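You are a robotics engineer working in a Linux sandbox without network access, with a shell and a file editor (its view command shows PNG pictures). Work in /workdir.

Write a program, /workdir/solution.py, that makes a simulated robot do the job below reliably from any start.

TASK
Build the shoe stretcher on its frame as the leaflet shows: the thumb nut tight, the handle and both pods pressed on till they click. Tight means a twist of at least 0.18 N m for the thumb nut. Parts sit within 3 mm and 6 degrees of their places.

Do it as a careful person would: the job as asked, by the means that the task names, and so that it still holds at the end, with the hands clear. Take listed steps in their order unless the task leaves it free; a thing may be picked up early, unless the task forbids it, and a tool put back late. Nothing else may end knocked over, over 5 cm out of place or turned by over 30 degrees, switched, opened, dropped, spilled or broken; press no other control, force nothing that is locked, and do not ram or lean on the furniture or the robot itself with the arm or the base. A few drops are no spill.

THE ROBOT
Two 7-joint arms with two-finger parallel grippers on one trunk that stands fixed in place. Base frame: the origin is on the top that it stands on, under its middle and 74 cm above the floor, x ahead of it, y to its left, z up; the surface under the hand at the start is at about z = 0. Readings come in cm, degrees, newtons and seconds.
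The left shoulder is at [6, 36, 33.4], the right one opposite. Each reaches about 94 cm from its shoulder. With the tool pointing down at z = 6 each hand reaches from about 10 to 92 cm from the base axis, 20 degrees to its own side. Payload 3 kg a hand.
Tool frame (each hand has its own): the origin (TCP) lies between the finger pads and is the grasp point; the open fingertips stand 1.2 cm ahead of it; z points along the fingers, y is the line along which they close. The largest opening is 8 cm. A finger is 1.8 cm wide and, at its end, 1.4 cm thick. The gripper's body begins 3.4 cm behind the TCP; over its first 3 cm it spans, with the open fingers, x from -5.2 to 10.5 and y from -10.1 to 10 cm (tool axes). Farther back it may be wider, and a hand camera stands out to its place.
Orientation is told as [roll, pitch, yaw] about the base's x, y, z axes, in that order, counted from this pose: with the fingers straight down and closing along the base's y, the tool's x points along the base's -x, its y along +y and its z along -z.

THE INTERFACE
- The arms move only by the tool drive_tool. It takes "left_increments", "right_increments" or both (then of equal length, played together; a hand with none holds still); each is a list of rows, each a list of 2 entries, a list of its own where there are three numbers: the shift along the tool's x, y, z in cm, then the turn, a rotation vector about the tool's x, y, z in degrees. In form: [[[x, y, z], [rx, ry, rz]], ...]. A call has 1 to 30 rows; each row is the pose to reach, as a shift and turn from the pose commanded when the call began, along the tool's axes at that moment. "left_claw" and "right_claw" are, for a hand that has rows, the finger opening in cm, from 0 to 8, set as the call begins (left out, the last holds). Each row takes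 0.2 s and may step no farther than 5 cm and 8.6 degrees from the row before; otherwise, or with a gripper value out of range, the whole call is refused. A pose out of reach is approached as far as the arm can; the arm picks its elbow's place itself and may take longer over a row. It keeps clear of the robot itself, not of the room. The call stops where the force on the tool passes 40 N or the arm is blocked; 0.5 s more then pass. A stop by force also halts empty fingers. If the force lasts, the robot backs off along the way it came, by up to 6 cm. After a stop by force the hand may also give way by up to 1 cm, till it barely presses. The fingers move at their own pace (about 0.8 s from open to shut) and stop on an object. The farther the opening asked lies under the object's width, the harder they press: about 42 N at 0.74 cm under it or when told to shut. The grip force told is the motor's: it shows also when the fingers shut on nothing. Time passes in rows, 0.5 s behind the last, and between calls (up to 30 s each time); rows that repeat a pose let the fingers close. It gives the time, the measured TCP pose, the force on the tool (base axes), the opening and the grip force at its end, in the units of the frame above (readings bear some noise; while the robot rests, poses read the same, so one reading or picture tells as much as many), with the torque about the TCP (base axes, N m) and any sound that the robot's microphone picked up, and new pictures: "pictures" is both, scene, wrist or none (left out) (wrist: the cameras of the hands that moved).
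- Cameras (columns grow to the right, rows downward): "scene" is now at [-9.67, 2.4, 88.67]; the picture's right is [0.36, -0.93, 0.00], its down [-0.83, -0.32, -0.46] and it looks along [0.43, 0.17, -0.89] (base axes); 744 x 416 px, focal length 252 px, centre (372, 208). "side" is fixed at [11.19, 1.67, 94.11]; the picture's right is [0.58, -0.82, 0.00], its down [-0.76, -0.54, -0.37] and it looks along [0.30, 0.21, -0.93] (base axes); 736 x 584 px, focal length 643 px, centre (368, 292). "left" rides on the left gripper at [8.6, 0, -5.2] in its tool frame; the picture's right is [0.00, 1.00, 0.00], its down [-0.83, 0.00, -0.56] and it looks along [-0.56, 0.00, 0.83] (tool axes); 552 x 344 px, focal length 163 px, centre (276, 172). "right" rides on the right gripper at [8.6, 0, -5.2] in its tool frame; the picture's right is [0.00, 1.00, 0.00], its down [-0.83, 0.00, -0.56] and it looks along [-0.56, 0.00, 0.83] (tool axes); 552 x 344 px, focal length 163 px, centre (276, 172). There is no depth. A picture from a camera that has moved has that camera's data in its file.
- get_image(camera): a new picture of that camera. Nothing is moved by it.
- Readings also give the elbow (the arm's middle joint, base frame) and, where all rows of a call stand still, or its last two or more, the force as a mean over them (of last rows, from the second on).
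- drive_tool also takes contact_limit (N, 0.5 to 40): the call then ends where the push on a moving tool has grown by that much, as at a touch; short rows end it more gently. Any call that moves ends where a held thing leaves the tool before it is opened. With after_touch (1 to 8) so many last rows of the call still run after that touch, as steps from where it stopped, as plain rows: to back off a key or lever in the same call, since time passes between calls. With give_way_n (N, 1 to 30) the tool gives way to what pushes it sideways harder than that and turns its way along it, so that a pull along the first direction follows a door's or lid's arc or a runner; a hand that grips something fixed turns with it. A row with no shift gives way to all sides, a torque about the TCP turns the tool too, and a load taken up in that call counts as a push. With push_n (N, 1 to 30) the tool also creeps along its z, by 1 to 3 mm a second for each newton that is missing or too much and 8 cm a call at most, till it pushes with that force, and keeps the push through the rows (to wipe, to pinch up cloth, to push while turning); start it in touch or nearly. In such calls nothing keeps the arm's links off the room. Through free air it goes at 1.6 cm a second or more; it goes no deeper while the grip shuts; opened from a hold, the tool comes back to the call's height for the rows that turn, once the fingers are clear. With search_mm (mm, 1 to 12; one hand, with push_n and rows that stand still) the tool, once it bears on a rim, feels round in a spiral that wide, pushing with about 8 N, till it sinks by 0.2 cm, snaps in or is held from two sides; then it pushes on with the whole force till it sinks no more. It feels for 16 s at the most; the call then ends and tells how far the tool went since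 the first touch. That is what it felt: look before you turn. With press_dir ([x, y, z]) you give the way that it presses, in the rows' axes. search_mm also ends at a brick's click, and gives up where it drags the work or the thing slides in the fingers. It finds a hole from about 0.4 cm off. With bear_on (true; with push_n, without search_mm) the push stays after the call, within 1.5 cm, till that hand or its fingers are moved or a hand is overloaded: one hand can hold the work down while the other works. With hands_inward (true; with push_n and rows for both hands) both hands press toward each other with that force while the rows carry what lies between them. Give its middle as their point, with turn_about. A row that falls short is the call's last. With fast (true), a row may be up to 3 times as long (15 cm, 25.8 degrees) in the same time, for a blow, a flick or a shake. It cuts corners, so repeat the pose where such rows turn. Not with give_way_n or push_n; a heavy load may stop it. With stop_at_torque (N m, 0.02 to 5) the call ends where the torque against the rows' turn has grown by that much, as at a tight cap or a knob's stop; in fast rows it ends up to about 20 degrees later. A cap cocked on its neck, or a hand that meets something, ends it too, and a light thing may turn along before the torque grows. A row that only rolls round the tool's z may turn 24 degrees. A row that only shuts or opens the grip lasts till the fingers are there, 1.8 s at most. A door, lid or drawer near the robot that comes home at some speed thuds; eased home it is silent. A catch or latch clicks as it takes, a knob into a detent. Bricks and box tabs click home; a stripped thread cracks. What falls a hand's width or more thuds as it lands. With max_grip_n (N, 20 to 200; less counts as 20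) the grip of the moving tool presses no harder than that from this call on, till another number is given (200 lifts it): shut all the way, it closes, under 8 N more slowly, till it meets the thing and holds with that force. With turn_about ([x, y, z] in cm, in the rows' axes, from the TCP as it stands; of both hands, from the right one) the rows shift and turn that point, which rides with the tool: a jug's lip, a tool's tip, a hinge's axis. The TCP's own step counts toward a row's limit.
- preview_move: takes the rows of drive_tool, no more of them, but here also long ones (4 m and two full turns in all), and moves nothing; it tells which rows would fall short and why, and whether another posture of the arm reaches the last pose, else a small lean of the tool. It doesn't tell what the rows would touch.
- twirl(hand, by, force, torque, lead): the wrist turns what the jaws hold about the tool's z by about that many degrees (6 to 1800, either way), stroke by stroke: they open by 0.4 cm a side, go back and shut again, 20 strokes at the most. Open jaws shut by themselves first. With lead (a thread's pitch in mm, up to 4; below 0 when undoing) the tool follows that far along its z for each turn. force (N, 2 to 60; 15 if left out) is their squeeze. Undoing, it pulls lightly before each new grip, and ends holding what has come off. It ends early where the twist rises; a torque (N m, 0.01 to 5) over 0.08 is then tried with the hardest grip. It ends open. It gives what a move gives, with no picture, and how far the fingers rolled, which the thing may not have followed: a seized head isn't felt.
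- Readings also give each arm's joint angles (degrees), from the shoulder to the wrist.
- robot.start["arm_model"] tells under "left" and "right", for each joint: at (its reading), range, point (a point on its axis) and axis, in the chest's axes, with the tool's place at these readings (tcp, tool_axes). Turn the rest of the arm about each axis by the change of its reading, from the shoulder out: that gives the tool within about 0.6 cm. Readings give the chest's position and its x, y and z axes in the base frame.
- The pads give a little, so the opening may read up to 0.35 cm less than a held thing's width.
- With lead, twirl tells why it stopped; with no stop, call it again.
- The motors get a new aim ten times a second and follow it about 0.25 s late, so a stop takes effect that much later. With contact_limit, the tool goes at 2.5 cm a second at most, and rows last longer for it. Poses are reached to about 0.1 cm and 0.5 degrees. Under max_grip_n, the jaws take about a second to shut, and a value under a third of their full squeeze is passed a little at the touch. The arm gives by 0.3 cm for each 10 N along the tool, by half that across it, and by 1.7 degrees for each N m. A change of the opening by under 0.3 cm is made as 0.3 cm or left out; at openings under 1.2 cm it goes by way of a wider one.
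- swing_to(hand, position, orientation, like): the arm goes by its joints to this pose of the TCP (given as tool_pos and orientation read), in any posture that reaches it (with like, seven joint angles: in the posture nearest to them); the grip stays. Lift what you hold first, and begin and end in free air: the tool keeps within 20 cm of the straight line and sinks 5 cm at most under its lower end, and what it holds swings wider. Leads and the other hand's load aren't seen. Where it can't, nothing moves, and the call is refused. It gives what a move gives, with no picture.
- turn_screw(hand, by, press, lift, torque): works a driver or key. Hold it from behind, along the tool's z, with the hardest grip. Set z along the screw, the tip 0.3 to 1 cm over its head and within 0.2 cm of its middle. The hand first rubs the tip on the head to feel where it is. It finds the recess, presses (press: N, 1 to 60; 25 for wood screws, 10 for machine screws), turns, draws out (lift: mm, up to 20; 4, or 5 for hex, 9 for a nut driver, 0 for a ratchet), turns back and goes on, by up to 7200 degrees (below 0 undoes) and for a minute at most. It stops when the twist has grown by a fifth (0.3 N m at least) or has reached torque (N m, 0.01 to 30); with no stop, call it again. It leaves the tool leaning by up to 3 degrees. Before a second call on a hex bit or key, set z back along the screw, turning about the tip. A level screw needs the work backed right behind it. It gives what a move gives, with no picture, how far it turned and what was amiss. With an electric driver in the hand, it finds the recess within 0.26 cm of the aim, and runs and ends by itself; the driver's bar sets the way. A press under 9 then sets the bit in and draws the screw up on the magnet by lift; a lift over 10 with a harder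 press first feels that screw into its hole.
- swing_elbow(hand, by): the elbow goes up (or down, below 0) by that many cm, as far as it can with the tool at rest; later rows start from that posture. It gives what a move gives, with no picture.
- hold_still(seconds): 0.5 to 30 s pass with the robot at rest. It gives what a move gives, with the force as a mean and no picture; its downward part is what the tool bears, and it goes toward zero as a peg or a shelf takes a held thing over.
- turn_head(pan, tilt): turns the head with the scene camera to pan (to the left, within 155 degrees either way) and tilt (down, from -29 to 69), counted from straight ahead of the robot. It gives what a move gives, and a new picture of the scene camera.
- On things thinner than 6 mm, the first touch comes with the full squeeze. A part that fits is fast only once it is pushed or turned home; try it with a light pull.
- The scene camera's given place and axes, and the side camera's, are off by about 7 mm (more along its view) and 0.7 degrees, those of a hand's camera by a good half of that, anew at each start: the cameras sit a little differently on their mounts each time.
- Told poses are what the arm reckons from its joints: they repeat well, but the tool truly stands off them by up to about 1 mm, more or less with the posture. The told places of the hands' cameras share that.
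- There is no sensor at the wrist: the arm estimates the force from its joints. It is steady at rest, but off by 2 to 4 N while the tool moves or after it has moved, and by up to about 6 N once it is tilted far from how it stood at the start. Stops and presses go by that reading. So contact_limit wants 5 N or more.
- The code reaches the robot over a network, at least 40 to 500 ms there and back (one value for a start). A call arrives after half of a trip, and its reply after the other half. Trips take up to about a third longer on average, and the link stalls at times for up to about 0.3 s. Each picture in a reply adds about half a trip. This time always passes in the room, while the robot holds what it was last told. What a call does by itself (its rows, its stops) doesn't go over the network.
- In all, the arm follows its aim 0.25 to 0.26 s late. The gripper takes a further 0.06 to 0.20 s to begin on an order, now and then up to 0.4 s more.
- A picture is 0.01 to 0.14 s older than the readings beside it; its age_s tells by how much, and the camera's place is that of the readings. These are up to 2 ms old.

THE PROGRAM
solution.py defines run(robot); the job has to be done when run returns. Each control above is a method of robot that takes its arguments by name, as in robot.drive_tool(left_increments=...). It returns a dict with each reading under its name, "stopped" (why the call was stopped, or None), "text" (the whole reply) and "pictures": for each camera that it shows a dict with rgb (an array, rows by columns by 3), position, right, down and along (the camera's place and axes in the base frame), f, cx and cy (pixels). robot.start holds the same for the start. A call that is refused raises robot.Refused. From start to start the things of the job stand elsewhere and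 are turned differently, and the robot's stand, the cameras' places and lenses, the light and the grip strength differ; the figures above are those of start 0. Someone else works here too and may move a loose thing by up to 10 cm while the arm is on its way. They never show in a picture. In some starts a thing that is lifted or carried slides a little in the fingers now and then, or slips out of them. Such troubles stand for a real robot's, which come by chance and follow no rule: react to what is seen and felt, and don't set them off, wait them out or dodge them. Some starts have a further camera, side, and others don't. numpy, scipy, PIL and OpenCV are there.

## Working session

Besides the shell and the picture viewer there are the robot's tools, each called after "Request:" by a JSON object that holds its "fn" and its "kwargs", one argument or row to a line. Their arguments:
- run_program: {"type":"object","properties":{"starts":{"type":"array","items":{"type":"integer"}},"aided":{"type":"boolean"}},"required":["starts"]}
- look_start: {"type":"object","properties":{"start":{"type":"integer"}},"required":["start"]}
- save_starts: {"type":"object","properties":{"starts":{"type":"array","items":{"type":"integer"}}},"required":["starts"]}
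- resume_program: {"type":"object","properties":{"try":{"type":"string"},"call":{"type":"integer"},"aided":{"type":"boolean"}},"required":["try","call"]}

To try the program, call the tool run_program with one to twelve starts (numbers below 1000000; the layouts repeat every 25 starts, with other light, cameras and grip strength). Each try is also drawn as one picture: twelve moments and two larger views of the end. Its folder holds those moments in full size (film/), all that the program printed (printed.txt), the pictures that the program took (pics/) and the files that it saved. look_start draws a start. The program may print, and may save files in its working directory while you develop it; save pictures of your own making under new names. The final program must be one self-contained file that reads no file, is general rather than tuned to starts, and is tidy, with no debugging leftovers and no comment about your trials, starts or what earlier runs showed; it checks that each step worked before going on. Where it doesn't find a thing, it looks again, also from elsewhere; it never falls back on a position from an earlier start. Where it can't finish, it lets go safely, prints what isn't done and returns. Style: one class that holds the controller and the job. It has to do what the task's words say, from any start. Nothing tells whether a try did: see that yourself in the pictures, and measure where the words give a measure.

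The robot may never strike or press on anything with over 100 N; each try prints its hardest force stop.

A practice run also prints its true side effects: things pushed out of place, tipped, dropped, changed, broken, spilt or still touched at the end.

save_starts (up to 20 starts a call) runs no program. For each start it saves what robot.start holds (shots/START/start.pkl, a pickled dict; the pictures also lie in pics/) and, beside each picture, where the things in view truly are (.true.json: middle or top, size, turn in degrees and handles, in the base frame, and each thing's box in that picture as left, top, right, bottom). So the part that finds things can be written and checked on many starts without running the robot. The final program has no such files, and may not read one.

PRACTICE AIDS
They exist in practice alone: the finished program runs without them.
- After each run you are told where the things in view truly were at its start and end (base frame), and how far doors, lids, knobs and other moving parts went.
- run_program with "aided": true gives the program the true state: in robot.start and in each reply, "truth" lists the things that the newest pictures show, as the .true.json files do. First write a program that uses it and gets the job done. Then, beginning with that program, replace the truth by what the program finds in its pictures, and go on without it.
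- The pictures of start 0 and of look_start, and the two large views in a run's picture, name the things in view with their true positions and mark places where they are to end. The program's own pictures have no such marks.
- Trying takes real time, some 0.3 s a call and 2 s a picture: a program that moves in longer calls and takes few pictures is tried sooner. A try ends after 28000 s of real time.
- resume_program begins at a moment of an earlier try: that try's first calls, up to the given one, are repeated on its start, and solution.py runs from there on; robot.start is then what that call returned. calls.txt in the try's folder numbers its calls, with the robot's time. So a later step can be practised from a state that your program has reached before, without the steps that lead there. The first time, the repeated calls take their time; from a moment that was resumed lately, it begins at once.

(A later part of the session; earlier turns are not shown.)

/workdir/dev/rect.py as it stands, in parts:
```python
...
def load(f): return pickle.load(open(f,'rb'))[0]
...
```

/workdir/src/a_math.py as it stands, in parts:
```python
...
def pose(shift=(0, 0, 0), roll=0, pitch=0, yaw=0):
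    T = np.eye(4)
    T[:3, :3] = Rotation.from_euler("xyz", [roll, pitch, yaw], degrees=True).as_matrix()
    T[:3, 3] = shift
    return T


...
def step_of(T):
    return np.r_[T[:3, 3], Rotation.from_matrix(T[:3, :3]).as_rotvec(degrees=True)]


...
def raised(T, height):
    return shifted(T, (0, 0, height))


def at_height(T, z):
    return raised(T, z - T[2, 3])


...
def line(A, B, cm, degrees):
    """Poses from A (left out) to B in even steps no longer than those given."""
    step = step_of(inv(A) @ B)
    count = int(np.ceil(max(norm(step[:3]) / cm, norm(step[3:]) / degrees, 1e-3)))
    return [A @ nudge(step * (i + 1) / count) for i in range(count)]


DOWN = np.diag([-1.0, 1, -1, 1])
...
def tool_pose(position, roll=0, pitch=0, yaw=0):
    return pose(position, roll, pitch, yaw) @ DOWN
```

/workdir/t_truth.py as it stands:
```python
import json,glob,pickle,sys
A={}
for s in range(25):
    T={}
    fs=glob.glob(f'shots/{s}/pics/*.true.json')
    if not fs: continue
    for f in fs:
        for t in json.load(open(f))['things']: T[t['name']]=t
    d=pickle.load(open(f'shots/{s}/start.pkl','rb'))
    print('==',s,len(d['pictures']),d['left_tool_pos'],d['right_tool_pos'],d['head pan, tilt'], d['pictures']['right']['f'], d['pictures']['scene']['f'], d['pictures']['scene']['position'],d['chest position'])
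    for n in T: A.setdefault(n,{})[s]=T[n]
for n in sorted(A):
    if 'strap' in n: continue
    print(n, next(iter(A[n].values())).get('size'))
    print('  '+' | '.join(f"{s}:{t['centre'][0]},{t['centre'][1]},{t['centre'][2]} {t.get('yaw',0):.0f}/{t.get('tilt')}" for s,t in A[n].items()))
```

View /workdir/start0/pics/000_side.png

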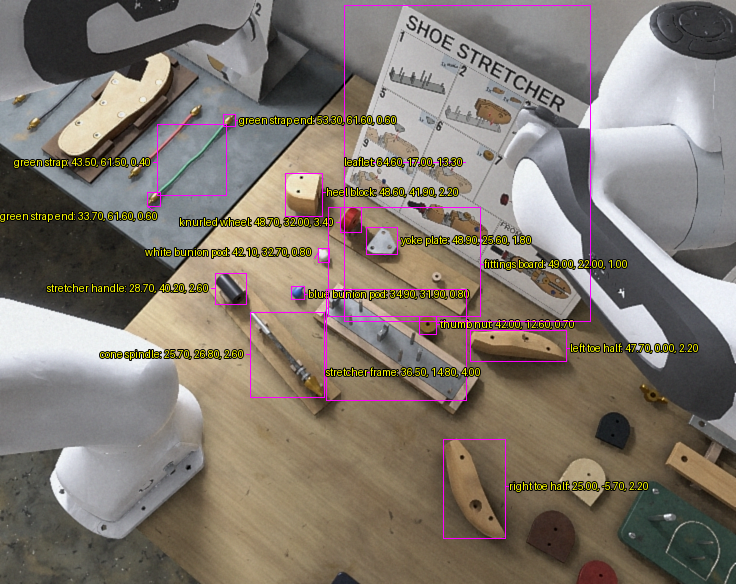

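```bash
cd /workdir && python t_truth.py | cut -c1-1100 | sed -n 1,200p; ls shots/0/pics runs/008_start20 runs/005_start0; cat shots/0/pics/*left*.true.json | head -c 1500
```

```text
== 0 4 [44.42, 50.49, 32.28] [53.05, 2.68, 30.14] [20.8, 62.4] 162.9 251.5 [-9.67  2.4  88.67] [-0.0, 0.01, 33.39]
== 1 4 [38.98, 53.03, 27.64] [54.05, 5.45, 25.13] [30.3, 63.3] 162.9 284.8 [-10.26   3.35  88.55] [0.01, 0.0, 33.39]
== 2 4 [36.67, 42.64, 31.08] [55.27, 1.74, 29.54] [21.4, 63.8] 162.9 315.0 [-9.87  2.4  88.5 ] [-0.0, 0.01, 33.4]
== 3 4 [41.67, 55.69, 25.81] [55.61, 6.75, 35.51] [14.2, 64.1] 162.9 340.9 [-9.67  1.6  88.46] [0.0, 0.01, 33.41]
== 4 4 [45.12, 49.77, 33.87] [55.67, 5.23, 27.98] [5.0, 60.8] 162.9 306.3 [-9.06  0.61 88.85] [0.01, -0.01, 33.4]
== 5 4 [41.65, 47.54, 35.78] [53.11, 1.18, 34.3] [16.8, 65.2] 162.9 318.9 [-9.53  1.96 87.52] [0.01, 0.01, 33.4]
== 6 4 [33.78, 41.79, 32.52] [55.6, 6.51, 34.2] [31.7, 59.5] 162.9 319.7 [-9.93  3.75 89.01] [0.0, 0.01, 33.4]
== 7 4 [39.36, 46.92, 28.88] [57.8, 6.9, 32.67] [16.2, 62.9] 162.9 286.2 [-9.57  1.87 88.6 ] [0.01, -0.01, 33.39]
== 8 4 [43.33, 46.65, 33.01] [60.52, 9.17, 32.71] [13.7, 62.7] 162.9 257.0 [-9.47  1.6  88.62] [-0.0, -0.0, 33.39]
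== 9 4 [50.82, 31.86, 24.79] [55.51, -7.51, 30.99] [13.3, 63.9] 162.9 321.0 [-9.61  1.51 88.49] [0.0, 0.01, 33.4]
== 10 4 [41.06, 44.63, 25.8] [55.33, 3.13, 33.42] [16.9, 61.9] 162.9 292.4 [-9.47  1.98 88.72] [-0.01, -0.02, 33.41]
== 11 4 [42.07, 51.77, 35.75] [51.6, 3.32, 33.42] [16.6, 64.5] 162.9 259.6 [-9.78  1.86 88.42] [0.01, -0.0, 33.4]
== 12 4 [46.5, 41.41, 31.44] [53.87, 2.99, 35.59] [2.1, 64.0] 162.9 324.2 [-9.45  0.24 88.48] [0.01, -0.01, 33.39]
== 13 4 [37.28, 54.57, 31.75] [48.48, 1.61, 27.49] [18.9, 62.2] 162.9 292.4 [-9.58  2.2  88.68] [-0.01, -0.0, 33.38]
== 14 4 [49.76, 45.1, 27.72] [63.45, 1.55, 31.62] [15.3, 61.8] 162.9 265.0 [-9.4   1.8  88.73] [0.01, -0.0, 33.4]
== 15 4 [47.26, 47.64, 28.2] [61.52, -10.11, 29.32] [11.2, 62.5] 162.9 285.9 [-9.38  1.31 88.65] [0.01, 0.0, 33.41]
== 16 4 [33.98, 46.73, 33.91] [66.65, 0.33, 27.78] [24.7, 62.3] 162.9 295.0 [-9.84  2.83 88.67] [0.01, 0.0, 33.39]
== 17 4 [37.05, 52.14, 27.52] [57.56, 6.34, 25.55] [19.7, 60.6] 162.9 284.2 [-9.23  2.42 88.51] [0.0, -0.0, 33.39]
== 18 4 [39.69, 50.13, 29.0] [55.39, 8.14, 34.58] [4.4, 62.7] 162.9 280.6 [-9.29  0.51 88.63] [-0.01, -0.0, 33.42]
== 19 4 [49.45, 45.46, 28.48] [66.01, -5.7, 35.41] [7.9, 62.4] 162.9 301.2 [-9.3   0.93 88.65] [0.0, 0.01, 33.39]
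== 20 4 [19.23, 75.84, 32.19] [53.02, 1.85, 30.12] [29.9, 61.2] 162.9 262.1 [-10.     3.46  88.81] [-0.0, 0.01, 33.4]
== 21 4 [49.58, 45.07, 34.08] [53.73, -3.43, 29.16] [18.5, 63.8] 162.9 304.0 [-9.76  2.09 88.5 ] [0.01, 0.0, 33.41]
== 22 4 [49.71, 31.77, 32.3] [68.15, -13.3, 33.12] [12.5, 62.7] 162.9 342.2 [-9.44  1.46 88.62] [-0.01, -0.0, 33.4]
== 23 4 [35.06, 46.88, 28.1] [47.61, 9.2, 26.24] [15.0, 61.8] 162.9 302.0 [-9.4   1.78 88.72] [0.0, -0.0, 33.41]
== 24 4 [6.87, 77.97, 26.77] [51.12, 10.14, 34.76] [34.6, 57.1] 162.9 281.9 [-9.88  4.21 89.31] [-0.0, 0.0, 33.41]
blue bunion pod [1.6, 1.6, 2.3]
  0:34.9,31.9,0.8 176/90 | 1:36.8,-6.9,0.8 134/90 | 2:31.3,-8.0,0.8 84/90 | 3:40.4,-9.7,0.8 -120/90 | 4:30.3,6.4,0.8 149/90 | 5:36.3,31.7,0.8 5/90 | 6:38.8,14.4,0.8 -28/90 | 7:22.1,15.6,0.8 -62/90 | 8:41.6,-5.5,0.8 -86/90 | 9:50.0,35.7,0.8 9/90 | 10:42.9,22.4,0.8 123/90 | 11:43.4,5.0,0.8 150/90 | 12:38.0,28.6,0.8 7/90 | 13:62.1,38.3,0.8 -135/90 | 14:12.4,13.9,0.8 -59/90 | 15:37.7,26.5,0.8 154/90 | 16:49.5,44.8,0.8 -91/90 | 17:31.4,9.3,0.8 120/90 | 18:34.2,29.5,0.8 93/90 | 19:30.2,35.4,0.8 112/90 | 20:49.4,55.3,0.8 -52/90 | 21:37.2,31.7,0.8 -54/90 | 22:41.6,18.3,0.8 116/90 | 23:37.5,-4.5,0.8 110/90 | 24:43.7,15.9,0.8 30/90
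cone spindle [2.0, 2.0, 16.8]
  0:25.7,26.8,2.6 77/90 | 1:27.8,25.8,2.6 88/90 | 2:24.1,20.3,2.6 87/90 | 3:28.0,24.7,2.6 88/90 | 4:18.8,18.5,2.6 78/90 | 5:28.3,19.6,2.6 89/90 | 6:21.9,36.4,2.6 113/90 | 7:23.5,28.5,2.6 112/90 | 8:18.5,16.8,2.6 73/90 | 9:26.6,19.9,2.6 82/90 | 10:20.5,20.4,2.6 72/90 | 11:22.8,17.9,2.6 79/90 | 12:20.0,17.1,2.6 76/90 | 13:17.4,14.8,2.6 66/90 | 14:25.4,19.8,2.6 89/90 | 15:22.2,14.1,2.6 98/90 | 16:23.0,27.8,2.6 108/90 | 17:27.0,22.1,2.6 99/90 | 18:27.7,20.5,2.6 98/90 | 19:20.2,18.0,2.6 79/90 | 20:22.1,39.3,2.6 96/90 | 21:26.0,15.8,2.6 90/90 | 22:26.6,22.1,2.6 98/90 | 23:22.9,20.9,2.6 104/90 | 24:20.9,44.4,2.6 96/90
fittings board [25.0, 6.0, 2.1]
  0:49.0,22.0,1.0 -88/0 | 2:46.4,19.9,1.0 -83/0 | 4:44.7,17.8,1.0 -89/0 | 6:45.0,37.7,1.0 -90/0 | 7:45.3,22.9,1.0 -88/0 | 8:49.1,18.4,1.0 -86/0 | 9:48.7,19.2,1.0 -83/0 | 14:47.2,24.4,1.0 -101/0 | 17:49.8,17.6,1.0 -87/0 | 22:47.6,17.8,1.0 -89/0 | 23:46.0,23.7,1.0 -88/0
heel block [5.5, 5.8, 4.4]
  0:48.6,41.9,2.2 -63/0 | 1:38.8,43.5,2.2 -154/0 | 2:48.1,39.9,2.2 6/0 | 3:40.3,37.7,2.2 172/0 | 4:45.6,40.7,2.2 -85/0 | 5:43.3,42.3,2.2 -8/0 | 6:48.3,55.8,2.2 108/0 | 7:28.2,50.8,2.2 -106/0 | 8:34.4,32.2,2.2 -42/0 | 9:10.2,10.8,2.2 -41/0 | 10:49.7,37.4,2.2 -163/0 | 11:31.5,41.0,2.2 -164/0 | 12:35.2,34.7,2.2 -174/0 | 13:34.6,28.9,2.2 -138/0 | 14:52.6,43.9,2.2 -37/0 | 15:34.5,35.4,2.2 -118/0 | 16:39.0,39.9,2.2 16/0 | 17:39.1,33.7,2.2 124/0 | 18:51.9,39.7,2.2 -166/0 | 19:31.9,27.7,2.2 144/0 | 20:37.7,53.1,2.2 73/0 | 21:30.2,39.6,2.2 -100/0 | 22:46.9,38.0,2.2 0/0 | 23:36.2,40.9,2.2 44/0 | 24:10.4,65.6,2.2 64/0
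knurled wheel [3.8, 3.8, 1.4]
  0:48.7,32.0,3.4 92/90 | 1:49.8,35.5,3.4 148/90 | 2:45.2,29.8,3.4 97/90 | 3:47.0,28.8,3.4 94/90 | 4:44.6,27.8,3.4 91/90 | 5:45.4,27.7,3.4 85/90 | 6:44.9,47.7,3.4 90/90 | 7:45.0,32.9,3.4 92/90 | 8:48.5,28.4,3.4 94/90 | 9:47.4,29.1,3.4 97/90 | 10:49.6,27.1,3.4 87/90 | 11:48.9,31.5,3.4 85/90 | 12:47.4,28.6,3.4 95/90 | 13:43.6,33.3,3.4 101/90 | 14:49.2,34.2,3.4 79/90 | 15:48.5,28.5,3.4 90/90 | 16:48.9,37.6,3.4 84/90 | 17:49.3,27.6,3.4 93/90 | 18:50.1,29.7,3.4 90/90 | 19:48.8,27.7,3.4 91/90 | 20:49.0,48.0,3.4 92/90 | 21:44.0,32.0,3.4 100/90 | 22:47.5,27.8,3.4 91/90 | 23:45.7,33.7,3.4 92/90 | 24:47.2,57.5,3.4 98/90
leaflet [42.0, 19.3, 26.5]
  0:64.6,17.0,13.3 -90/0 | 1:64.6,17.0,13.3 -90/0 | 2:64.6,12.0,13.3 -90/0 | 4:64.6,12.0,13.3 -90/0 | 5:64.6,12.0,13.3 -90/0 | 6:64.6,32.0,13.3 -90/0 | 7:64.6,22.0,13.3 -90/0 | 8:64.6,12.0,13.3 -90/0 | 9:64.6,12.0,13.3 -90/0 | 10:64.6,12.0,13.3 -90/0 | 11:64.6,12.0,13.3 -90/0 | 12:64.6,12.0,13.3 -90/0 | 13:64.6,12.0,13.3 -90/0 | 14:64.6,17.0,13.3 -90/0 | 15:64.6,12.0,13.3 -90/0 | 16:64.6,-33.0,13.3 -90/0 | 17:64.6,12.0,13.3 -90/0 | 18:64.6,12.0,13.3 -90/0 | 19:64.6,12.0,13.3 -90/0 | 20:64.6,-23.0,13.3 -90/0 | 21:64.6,12.0,13.3 -90/0 | 22:64.6,-43.0,13.3 -90/0 | 23:64.6,17.0,13.3 -90/0 | 24:64.6,-13.0,13.3 -90/0
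left toe half [14.0, 3.8, 4.4]
  0:47.7,0.0,2.2 -60/0 | 1:46.1,3.6,2.2 -88/0 | 2:44.9,-10.6,2.2 -79/0 | 3:52.3,-4.1,2.2 -90/0 | 4:49.2,-9.4,2.2 -109/0 | 5:48.7,-7.5,2.2 -88/0 | 6:45.6,11.0,2.2 -88/0 | 7:50.4,-1.3,2.2 -91/0 | 8:50.5,-8.2,2.2 -89/0 | 9:44.4,-8.6,2.2 -75/0 | 10:49.1,-10.6,2.2 -80/0 | 11:47.7,-7.0,2.2 -105/0 | 12:43.7,-5.9,2.2 -88/0 | 13:43.1,-5.1,2.2 -90/0 | 14:48.3,-4.2,2.2 -77/0 | 15:48.2,-9.7,2.2 -90/0 | 16:48.8,-0.8,2.2 -115/0 | 17:49.6,-4.6,2.2 -104/0 | 18:50.4,-2.0,2.2 -101/0 | 19:43.0,-11.1,2.2 -91/0 | 20:49.8,15.0,2.2 -96/0 | 21:48.9,-10.9,2.2 -78/0 | 22:49.1,-10.3,2.2 -105/0 | 23:51.5,-0.5,2.2 -88/0 | 24:52.3,25.9,2.2 -90/0
pale lift [5.4, 5.5, 0.8]
  20:36.3,-3.0,0.4 -95/0 | 24:36.3,7.0,0.4 -95/0
pressure bar [24.0, 2.0, 0.8]
  20:52.3,-23.0,1.6 -90/0 | 24:52.3,-13.0,1.6 -90/0
right toe half [14.0, 3.8, 4.4]
  0:25.0,-5.7,2.2 -121/0 | 1:23.9,3.3,2.2 -97/0 | 2:21.5,-8.0,2.2 -98/0 | 3:23.6,-4.7,2.2 -85/0 | 4:19.3,-1.5,2.2 -88/0 | 5:15.6,1.5,2.2 -119/0 | 6:26.7,11.2,2.2 -75/0 | 7:23.3,5.3,2.2 -117/0 | 8:27.5,-9.5,2.2 -121/0 | 9:25.7,-10.9,2.2 -111/0 | 10:25.4,-1.6,2.2 -123/0 | 11:19.4,-2.2,2.2 -53/0 | 12:22.6,-1.4,2.2 -117/0 | 13:19.9,-4.6,2.2 -100/0 | 14:17.5,2.8,2.2 -78/0 | 15:22.0,-6.9,2.2 -89/0 | 16:20.4,8.8,2.2 -70/0 | 17:25.7,1.6,2.2 -97/0 | 18:26.8,-1.4,2.2 -64/0 | 19:27.4,-6.3,2.2 -73/0 | 20:15.1,20.7,2.2 -82/0 | 21:28.4,-8.5,2.2 -72/0 | 22:23.9,-6.3,2.2 -86/0 | 23:29.1,0.9,2.2 -84/0 | 24:30.2,20.9,2.2 -90/0
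rubber top piece [4.3, 4.7, 0.8]
  6:45.0,-3.0,0.4 -80/0 | 16:45.0,-13.0,0.4 -80/0 | 20:45.0,-3.0,0.4 -80/0 | 21:45.0,-23.0,0.4 -80/0 | 24:44.9,7.0,0.4 -80/0
spindle rest [26.0, 5.2, 2.4]
  6:20.5,39.7,1.2 -67/0 | 7:22.2,31.9,1.2 -68/0 | 9:27.1,23.5,1.2 -98/0 | 16:21.8,31.2,1.2 -72/0 | 22:26.1,25.7,1.2 -82/0
stretcher frame [23.1, 4.2, 5.9]
  0:36.5,14.8,4.0 -90/0 | 1:36.5,14.8,4.0 -90/0 | 2:36.5,9.8,4.0 -90/0 | 4:36.5,9.8,4.0 -90/0 | 5:36.5,9.8,4.0 -90/0 | 6:36.5,29.8,4.0 -90/0 | 9:36.5,9.8,4.0 -90/0 | 11:36.5,9.8,4.0 -90/0 | 13:36.5,9.8,4.0 -90/0 | 21:36.5,9.8,4.0 -90/0 | 22:36.5,9.8,4.0 -90/0 | 23:36.5,14.8,4.0 -90/0
stretcher handle [2.5, 2.5, 4.7]
  0:28.7,40.2,2.6 77/92 | 1:28.2,39.5,2.6 88/92 | 2:24.8,34.0,2.6 87/92 | 3:28.6,38.5,2.6 88/92 | 4:21.6,32.0,2.6 78/92 | 5:28.7,33.3,2.6 89/92 | 6:16.6,49.0,2.6 113/92 | 7:18.4,41.3,2.6 112/92 | 8:22.5,30.0,2.6 73/92 | 9:28.5,33.6,2.6 82/92 | 10:24.8,33.4,2.6 72/92 | 11:25.6,31.4,2.6 79/92 | 12:23.3,30.4,2.6 76/92 | 13:23.1,27.3,2.6 66/92 | 14:25.8,33.6,2.6 89/92 | 15:20.3,27.7,2.6 98/92 | 16:18.7,40.9,2.6 108/92 | 17:24.8,35.6,2.6 99/92 | 18:25.8,34.1,2.6 98/92 | 19:22.8,31.5,2.6 79/92 | 20:20.7,53.0,2.6 96/92 | 21:26.0,29.6,2.6 90/92 | 22:24.7,35.8,2.6 98/92 | 23:19.5,34.2,2.6 104/92 | 24:19.4,58.0,2.6 96/92
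thumb nut [2.6, 2.6, 1.4]
  0:42.0,12.6,0.7 -20/0 | 1:46.7,15.4,1.1 96/46 | 2:28.9,1.8,0.7 -125/0 | 3:11.3,18.3,0.7 -21/0 | 4:30.9,30.0,0.7 9/0 | 5:45.4,34.7,0.7 178/0 | 6:36.3,50.1,0.7 -173/0 | 7:49.3,45.2,0.7 173/0 | 8:41.9,31.4,0.7 -110/0 | 9:47.0,2.8,0.7 127/0 | 10:38.5,29.6,0.7 -173/0 | 11:36.6,28.7,0.7 85/0 | 12:31.0,27.3,0.7 -150/0 | 13:41.5,40.4,0.7 -81/0 | 14:46.3,8.3,0.7 -88/0 | 15:30.3,3.1,0.7 -25/0 | 16:33.5,2.4,0.7 -153/0 | 17:54.0,43.0,0.7 42/0 | 18:41.7,33.4,0.7 -71/0 | 19:40.8,26.1,0.7 148/0 | 20:34.8,8.5,0.7 -17/0 | 21:48.6,5.2,0.7 165/0 | 22:20.7,5.8,0.7 -39/0 | 23:33.2,49.8,0.7 44/0 | 24:38.0,66.0,0.7 145/0
white bunion pod [1.6, 1.6, 2.3]
  0:42.1,32.7,0.8 -110/90 | 1:29.6,9.7,0.8 -5/90 | 2:27.6,20.5,0.8 -11/90 | 3:15.5,10.6,0.8 -41/90 | 4:26.6,0.0,0.8 -89/90 | 5:50.4,14.3,0.8 58/90 | 6:34.7,59.5,0.8 -65/90 | 7:47.1,39.1,0.8 -103/90 | 8:42.9,36.3,0.8 123/90 | 9:13.1,0.7,0.8 -123/90 | 10:31.8,26.3,0.8 111/90 | 11:29.3,-0.7,0.8 -165/90 | 12:32.4,-7.5,0.8 -106/90 | 13:54.4,36.0,0.8 7/90 | 14:31.8,15.1,0.8 -134/90 | 15:52.5,16.0,0.8 149/90 | 16:41.5,31.1,0.8 -117/90 | 17:41.4,26.9,0.8 137/90 | 18:16.6,9.8,0.8 -8/90 | 19:29.8,11.2,0.8 34/90 | 20:21.3,61.0,0.8 -31/90 | 21:20.1,3.3,0.8 -22/90 | 22:32.8,-11.7,0.8 -37/90 | 23:30.4,30.0,0.8 -79/90 | 24:27.4,54.7,0.8 -3/90
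wing nut [4.4, 1.7, 2.3]
  6:52.3,-5.1,1.2 -90/0 | 9:52.3,-25.1,1.2 -90/0 | 16:52.3,-15.1,1.2 -90/0 | 20:52.3,-5.2,1.2 -90/0 | 21:52.3,-25.2,1.2 -90/0 | 22:52.3,-25.2,1.2 -90/0 | 24:52.3,4.9,1.2 -90/0
yoke plate [3.9, 4.6, 0.3]
  0:48.9,25.6,1.8 -88/0 | 1:49.9,29.2,1.8 -89/0 | 2:45.9,23.5,1.8 -83/0 | 3:47.5,22.5,1.8 -86/0 | 4:44.7,21.5,1.8 -89/0 | 5:44.9,21.3,1.8 -94/0 | 6:45.0,41.4,1.8 -90/0 | 7:45.2,26.6,1.8 -88/0 | 8:48.9,22.0,1.8 -86/0 | 9:48.2,22.8,1.8 -83/0 | 10:49.3,20.8,1.8 -93/0 | 11:48.3,25.2,1.8 -95/0 | 12:48.0,22.3,1.8 -85/0 | 13:44.8,27.1,1.8 -79/0 | 14:48.0,28.0,1.8 -101/0 | 15:48.5,22.2,1.8 -90/0 | 16:49.0,31.2,1.8 -89/0 | 17:49.6,21.2,1.8 -87/0 | 18:50.1,23.3,1.8 -90/0 | 19:48.9,21.4,1.8 -89/0 | 20:49.2,41.6,1.8 -88/0 | 21:45.1,25.7,1.8 -80/0 | 22:47.6,21.4,1.8 -89/0 | 23:45.9,27.4,1.8 -88/0 | 24:48.0,51.2,1.8 -82/0
runs/005_start0:
cal.npy
calls.txt
fa0.pkl
fa1.pkl
fa2.pkl
fa3.pkl
fa4.pkl
fb0.pkl
fb1.pkl
fb2.pkl
fc0.pkl
fc1.pkl
fc2.pkl
film
film.png
g0.pkl
g1.pkl
g2.pkl
heel.pkl
heel2.pkl
lt0.pkl
lt1.pkl
lt2.pkl
nut.pkl
pics
pods.pkl
printed.txt
rt0.pkl
rt1.pkl
rt2.pkl
solution.py
sp0.pkl
sp1.pkl
sp2.pkl
sp3.pkl
top0.pkl
wheel.pkl
wheel2.pkl
yoke.pkl

runs/008_start20:
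calls.txt
film
film.png
pics
printed.txt
solution.py

shots/0/pics:
000_left.json
000_left.png
000_left.true.json
000_right.json
000_right.png
000_right.true.json
000_scene.json
000_scene.png
000_scene.true.json
000_side.json
000_side.png
000_side.true.json
{"time_s": 0.0, "things": [{"name": "left toe half", "centre": [47.7, 0.0, 2.2], "size": [14.0, 3.8, 4.4], "yaw": -60.0, "tilt": 0, "foot_top_z": [0.0, 4.4], "box": [19, 102, 72, 138]}, {"name": "right toe half", "centre": [25.0, -5.7, 2.2], "size": [14.0, 3.8, 4.4], "yaw": -121.0, "tilt": 0, "foot_top_z": [0.0, 4.4]}, {"name": "heel block", "centre": [48.6, 41.9, 2.2], "size": [5.5, 5.8, 4.4], "yaw": -63.0, "tilt": 0, "foot_top_z": [0.0, 4.4], "box": [218, 115, 252, 149]}, {"name": "cone spindle", "centre": [25.7, 26.8, 2.6], "size": [2.0, 2.0, 16.8], "yaw": 77.0, "tilt": 90, "foot_top_z": [1.6, 3.7]}, {"name": "knurled wheel", "centre": [48.7, 32.0, 3.4], "size": [3.8, 3.8, 1.4], "yaw": 92.0, "tilt": 90, "foot_top_z": [1.5, 5.3], "box": [181, 124, 198, 143]}, {"name": "yoke plate", "centre": [48.9, 25.6, 1.8], "size": [3.9, 4.6, 0.3], "yaw": -88.0, "tilt": 0, "foot_top_z": [1.6, 1.9], "box": [155, 121, 178, 141]}, {"name": "thumb nut", "centre": [42.0, 12.6, 0.7], "size": [2.6, 2.6, 1.4], "yaw": -20.0, "tilt": 0, "foot_top_z": [0.0, 1.4], "box": [79, 90, 99, 104]}, {"name": "stretcher handle", "centre": [28.7, 40.2, 2.6], "size": [2.5, 2.5, 4.7], "yaw": 77.0, "tilt": 92, "foot_top_z": [1.2, 3.9], "box": [188, 0, 225, 17]}, {"name": "white bunion pod", "centre": [42.1, 32.7, 0.8], "size": [1.6, 1.6, 2.3], "yaw": -110.0, "tilt": 90, "foot_top_z": [0.0, 1.6], "box": [183, 92, 196, 102]}, {"name": "blue bunion pod", "centre": [34.9, 31.9, 0.8], "size": [1.6, 1.6, 2.3], "yaw": 1
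```

```bash
cd /workdir && ls pics runs/004_start0; cat dev/rect.py dev/ba.py; cat runs/008_start20/printed.txt | cut -c1-400 | tail -30
```

```text
pics:
tmp.png
v1.png
v2.png

runs/004_start0:
a0.pkl
calls.txt
film
film.png
l0_12.pkl
l0_2.pkl
l0_22.pkl
l0_32.pkl
l1_12.pkl
l1_2.pkl
l1_22.pkl
l1_32.pkl
l2_12.pkl
l2_2.pkl
l2_22.pkl
l2_32.pkl
l_all.pkl
pics
printed.txt
s0.pkl
solution.py
import numpy as np, cv2, pickle, sys
def load(f): return pickle.load(open(f,'rb'))[0]
def proj(c,P):
    d=P-np.array(c['position']); z=d@np.array(c['along'])
    return np.stack([c['cx']+c['f']*(d@np.array(c['right']))/z, c['cy']+c['f']*(d@np.array(c['down']))/z],-1)
def crop(f,P,half=(100,60),s=3,flip=True):
    c=load(f); u,v=proj(c,np.array(P,float))
    u=int(round(u));v=int(round(v))
    im=cv2.copyMakeBorder(c['rgb'][:,:,::-1],400,400,400,400,cv2.BORDER_CONSTANT)[400+v-half[1]:400+v+half[1],400+u-half[0]:400+u+half[0]]
    if flip: im=im[::-1,::-1]
    return cv2.resize(im,None,fx=s,fy=s,interpolation=cv2.INTER_CUBIC)
def grid(ims,n):
    while len(ims)%n: ims.append(ims[0]*0)
    return np.vstack([np.hstack(ims[i:i+n]) for i in range(0,len(ims),n)])
import numpy as np, cv2, pickle, glob, sys, time
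from scipy.spatial.transform import Rotation as Rot
from scipy.optimize import least_squares
def camRT(c):
    R=np.stack([c['right'],c['down'],c['along']],1); u,s,vt=np.linalg.svd(R)
    return u@vt,np.array(c['position'],float)
def feats(c):
    g=cv2.cvtColor(c['rgb'],cv2.COLOR_RGB2GRAY)
    k,d=cv2.SIFT_create(contrastThreshold=0.012,enable_precise_upscale=True).detectAndCompute(g,None)
    p=np.array([q.pt for q in k]); sz=np.array([q.size for q in k])
    ok=(sz<12)&~((p[:,1]>205)&(abs(p[:,0]-276)>35)&(abs(p[:,0]-276)<215))
    return p[ok],d[ok]
def rays(c,p,x):
    R,t=camRT(c)
    q=(p+0.5-[c['cx'],c['cy']])/(c['f']*(1+x[6]))
    q=q*(1+x[7]*(q**2).sum(1,keepdims=True))
    d=np.c_[q,np.ones(len(p))]@(R@Rot.from_rotvec(x[3:6],degrees=True).as_matrix()).T
    return t+R@x[:3],d/np.linalg.norm(d,axis=1,keepdims=True)
def gap(ca,cb,pa,pb,x,pts=False):
    oa,da=rays(ca,pa,x); ob,db=rays(cb,pb,x)
    n=np.cross(da,db); nn=np.linalg.norm(n,axis=1)+1e-9; w=ob-oa
    sa=(np.cross(w,db)*n).sum(1)/nn**2; sb=(np.cross(w,da)*n).sum(1)/nn**2
    e=(n@w)/nn/np.hypot(sa,sb)*163
    if pts: return e,sa,sb,(oa+da*sa[:,None]+ob+db*sb[:,None])/2,nn
    return e
def matches(C):
    F=[feats(c) for c in C]; M=[]; x=np.zeros(8)
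    for i in range(len(C)):
        for j in range(i):
            if np.linalg.norm(np.array(C[i]['position'])-C[j]['position'])<3: continue
            m=cv2.BFMatcher().knnMatch(F[i][1],F[j][1],k=2)
            m=[a for a,b in m if a.distance<0.75*b.distance]
            if len(m)<5: continue
            pa=F[i][0][[a.queryIdx for a in m]]; pb=F[j][0][[a.trainIdx for a in m]]
            e,sa,sb,P,nn=gap(C[i],C[j],pa,pb,x,True)
            ok=(abs(e)<12)&(sa>4)&(sb>4)&(sa<70)&(sb<70)&(nn>0.1)&(P[:,2]>-3)
            if ok.sum()>=5: M.append((i,j,pa[ok],pb[ok]))
    return M
def solve(C,M,n=6):
    f=lambda y: np.concatenate([gap(C[i],C[j],pa,pb,np.r_[y,np.zeros(8-n)]) for i,j,pa,pb in M])
    y=np.zeros(n)
    for s in (2,.5): 
        r=least_squares(f,y,loss='cauchy',f_scale=s); y=r.x
    x=np.r_[y,np.zeros(8-n)]
    return x,r
if __name__=='__main__':
    fs=[f for f in sorted(glob.glob(sys.argv[1]+'/*.pkl')) if not f.split('/')[-1].startswith('g')]
    C=[pickle.load(open(f,'rb'))[0] for f in fs]
    M=matches(C); print(len(M),sum(len(m[2]) for m in M))
    for n in (8,6):
        x,r=solve(C,M,n); print(n,x.round(4),np.median(abs(r.fun)),np.sqrt(np.diag(np.linalg.inv(r.jac.T@r.jac))).round(4))
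    o=[gap(C[i],C[j],pa,pb,x,True) for i,j,pa,pb in M]
    P=np.vstack([a[3][(abs(a[0])<.7)&(a[1]<25)&(a[2]<25)] for a in o]); z=P[abs(P[:,2])<.5,2]
    print('table',np.median(z),len(z),np.percentile(z,[25,75]))
    np.save(sys.argv[1]+'/cal.npy',x)
left_grip_force: 0.1
left_joint angles: [-112.8, -40.6, 42.9, 151.9, 29.7, 63.4, -2.0]
left_elbow: [17.39, 23.5, 61.28]
right_tool_p
[68.1, 22.2, -12.0, 140.5, 142.4, 62.9, -165.3]
go right [30.  14.   1.5] stopped in row 5 (right hand): the force on the tool changed by as much as was asked; the commanded pose now lies on the row's line, as far along as the tool got 7.15 clock: 19.7
left_tool_pos: [19.97, 69.99, 29.96]
left_orientation: [-0.1, -0.1, 89.9]
left_ft_force: [1.1, 1.9, 0.0]
left_moment: [0.0, 0.04, -0.27]
left_opening: 8.0
left_grip_force: 0.1
left_joint angles: [-112.8, -40.6, 42.9, 151.9, 29.7, 63.4, -2.0]
left_elbow: [17.39, 23.5, 61.28]
right_tool_po
[64.6, 26.5, -10.9, 141.7, 143.6, 78.0, -169.1]
go right [30.  14.   1.5] stopped in row 3 (right hand): the force on the tool changed by as much as was asked; the commanded pose now lies on the row's line, as far along as the tool got 8.77 clock: 23.2
left_tool_pos: [19.97, 69.99, 29.95]
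left_orientation: [-0.1, -0.1, 89.9]
left_ft_force: [0.7, 2.1, 0.1]
left_moment: [0.01, -0.03, -0.19]
left_opening: 8.0
left_grip_force: 0.0
left_joint angles: [-112.8, -40.6, 42.9, 151.9, 29.7, 63.4, -2.0]
left_elbow: [17.39, 23.5, 61.28]
right_tool_
SWING right [40, -30, 32] [0, 0, 0] None [-44.2, -53.8, 47.5, 151.9, 38.2, 74.9, -23.2] 4.199999999999999 [40.03, -30.03, 31.95]
SWING left [36, 12, 14] [0, -75, 90] None [20.5, 38.8, 38.4, 116.1, -44.6, 113.2, -183.8] 5.099999999999998 [36.0, 12.02, 14.05]
PREV left {'stopped': None, 'every row is in reach': '', 'pictures': {}}
{'stopped': None, 'clock': 33.3, 'left_tool_pos': [36.0, 12.02, 14.05], 'left_orientation': [0.3, -75.0, 89.7], 'left_ft_force': [-2.1, 0.4, -3.1], 'left_moment': [-0.08, -0.29, -0.2], 'left_opening': 8.0, 'left_grip_force': 0.1, 'left_joint angles': [20.5, 38.8, 38.4, 116.1, -44.6, 113.2, -183.8], 'left_elbow': [27.48, 22.49, 53.99], 'right_tool_pos': [40.04, -30.02, 31.96], 'right_orientation': 
```

```bash
cd /workdir && python - <<'E'
import pickle,cv2,numpy as np
ims=[pickle.load(open(f'runs/004_start0/{n}.pkl','rb'))[0]['rgb'][::-1,::-1,::-1] for n in ['l_all','l2_2','l2_12','l2_22','l2_32','l1_12']]
ims=[cv2.resize(i,None,fx=1.4,fy=1.4,interpolation=cv2.INTER_CUBIC) for i in ims]
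cv2.imwrite('pics/v1.png',np.vstack([np.hstack(ims[i:i+2]) for i in (0,2,4)]))
E
```

```text
(no output)
```

View /workdir/pics/v1.png

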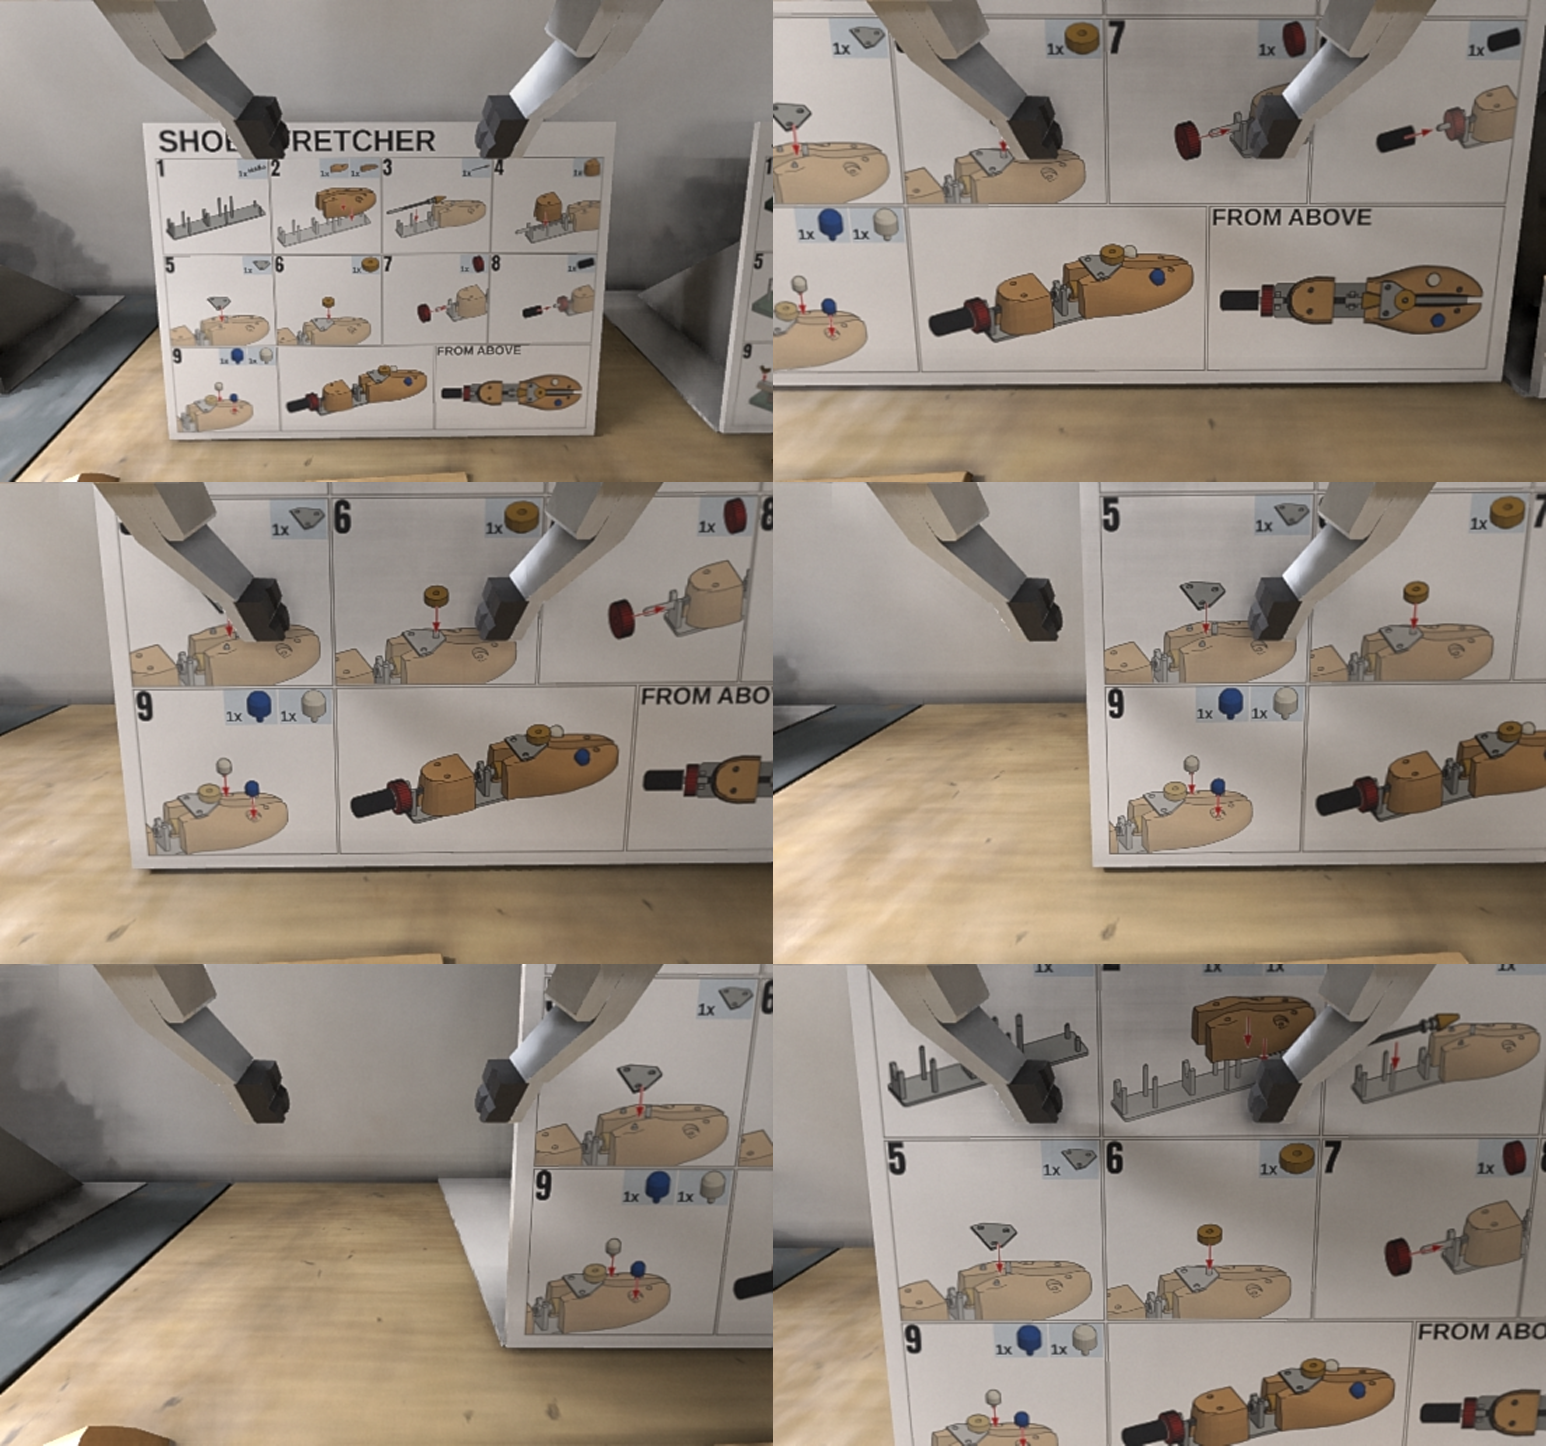

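```bash
cd /workdir && python - <<'E'
import pickle,cv2,numpy as np
im=pickle.load(open(f'runs/004_start0/l2_2.pkl','rb'))[0]['rgb'][::-1,::-1,::-1].copy()
src=(np.float32([[1207-773,206],[1514-773,208],[1497-773,372],[1209-773,372]])+.5)/1.4-.5
H=cv2.getPerspectiveTransform(src,np.float32([[0,0],[1500,0],[1500,900],[0,900]]))
o=cv2.warpPerspective(im,H,(1500,900),flags=cv2.INTER_CUBIC)[250:750]
for x in range(0,1500,50): cv2.line(o,(x,0),(x,15),(0,0,255)); 
for x in range(0,1500,100): cv2.putText(o,str(x),(x-10,30),0,.5,(0,0,255))
cv2.imwrite('pics/v1.png',o)
E
```

```text
(no output)
```

View /workdir/pics/v1.png

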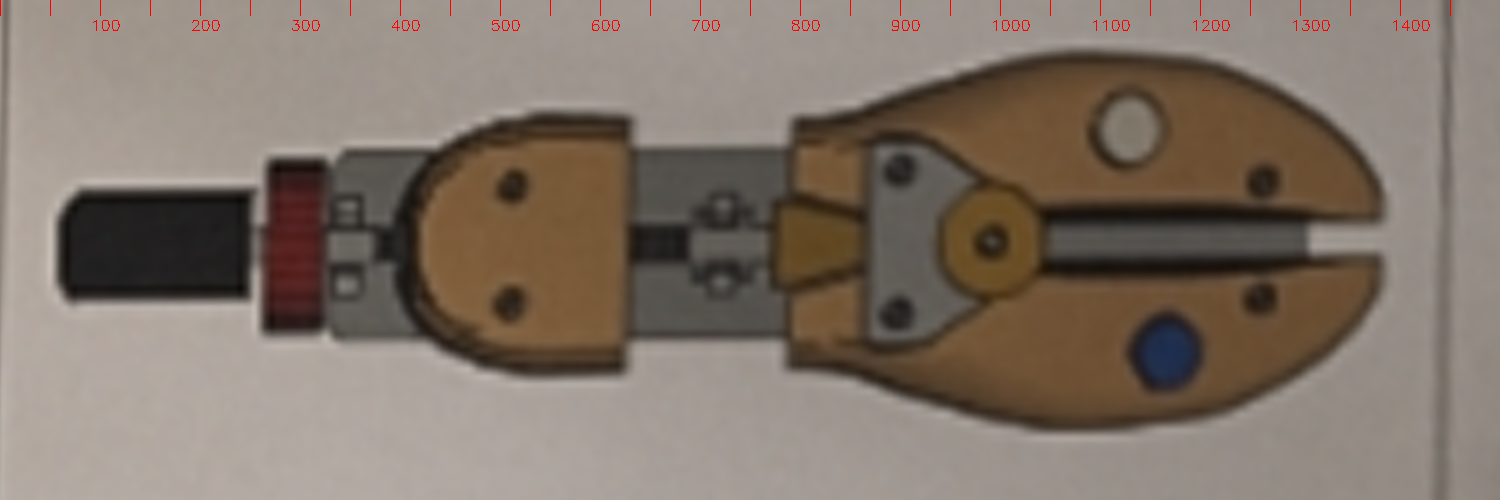

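```bash
cd /workdir
cat > dev/ex2.py <<'E'
import pickle
class Ex:
    def __init__(s,robot):
        s.r=robot; s.last=robot.start
    def T(s,h): return tool_pose(s.last[h+'_tool_pos'],*s.last[h+'_orientation'])
    def say(s,h,tag):
        l=s.last; extra={k:v for k,v in l.items() if not(k.startswith(('left_','right_','chest','head')) or k in('text','pictures','truth','clock','stopped'))}
        print(tag,l['clock'],h,l[h+'_tool_pos'],l[h+'_orientation'],'F',l[h+'_ft_force'],'M',l[h+'_moment'],'open',l[h+'_opening'],l[h+'_grip_force'],str(l['stopped'])[:90] if l['stopped'] else '',extra or '')
    def drive(s,h,poses,claw=None,tag='',**kw):
        A=inv(s.T(h)); rows=[[list(x[:3]),list(x[3:])] for x in (step_of(A@P) for P in poses)]
        if claw is not None: kw[h+'_claw']=claw
        s.last=s.r.drive_tool(**{h+'_increments':rows},**kw)
        if tag or s.last['stopped']: s.say(h,tag)
    def go(s,h,*goals,cm=4.5,deg=8,rest=0,**kw):
        P=[];A=s.T(h)
        for G in goals: P+=line(A,G,cm,deg); A=G
        P+=[A]*rest
        while len(P)>30:
            s.drive(h,P[:25],claw=kw.get('claw')); P=P[25:]
        s.drive(h,P,**kw)
    def grip(s,h,claw,**kw): s.drive(h,[s.T(h)],claw=claw,tag='grip',**kw)
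    def exact(s,h,G,**kw):
        s.go(h,G,rest=1,**kw); s.go(h,G,rest=1,tag='at')
    def truth(s,*names,cam='side'):
        r=s.r.get_image(camera=cam); T=r['truth']; T=T['things'] if isinstance(T,dict) else T
        for t in T:
            if any(n in t['name'] for n in names): print('   TRUE',{k:v for k,v in t.items() if k not in('box','size')})
    def snap(s,h,name):
        r=s.r.get_image(camera=h); pickle.dump((r['pictures'][h],{k:v for k,v in s.last.items() if k!='pictures'},r.get('truth')),open(name+'.pkl','wb'))
F=pose((36.5,14.8,0),yaw=-90)
def top(x,y,z,yaw=180): return pose((x,y,z),yaw=yaw)@DOWN
def pick(e,h,G,wide,up=9,**kw):
    e.go(h,at_height(e.T(h),max(e.T(h)[2,3],14)),at_height(G,14),claw=wide)
    e.go(h,raised(G,2)); e.exact(h,G); e.grip(h,0,**kw); e.go(h,raised(G,up),tag='lifted')
E
cat > /tmp/job.py <<'E'
def run(robot):
    e=Ex(robot)
    e.go('left',tool_pose((40,62,32),yaw=30))
    for side,P,name in ((1,pose((47.7,0,0),yaw=-60),'left toe'),(-1,pose((25,-5.7,0),yaw=-121),'right toe')):
        P=P@pose((0,-1.9*side,0)); h='right'
        g=top(-6.7,1.3*side,4.0)
        pick(e,h,P@g,4.5,up=6)
        e.snap(h,'held'+name[0]); e.truth(name,cam=h)
        Q=F@pose((6.36,.42*side,1.4))@g
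        e.go(h,raised(Q,7)); e.exact(h,raised(Q,5.4)); e.snap(h,'over'+name[0]); e.truth(name,'frame',cam=h)
        e.go(h,raised(Q,-.3),cm=.4,contact_limit=10,tag='down'); e.truth(name,cam=h)
        e.snap(h,'down'+name[0])
        e.grip(h,e.last[h+'_opening']+.5); e.go(h,raised(Q,6),cm=1,tag='up'); e.truth(name,cam=h); e.snap(h,'done'+name[0])
    e.go('right',tool_pose((40,-25,25),yaw=60))
E
cat src/a_math.py dev/ex2.py /tmp/job.py > solution.py
```

```text
(no output)
```

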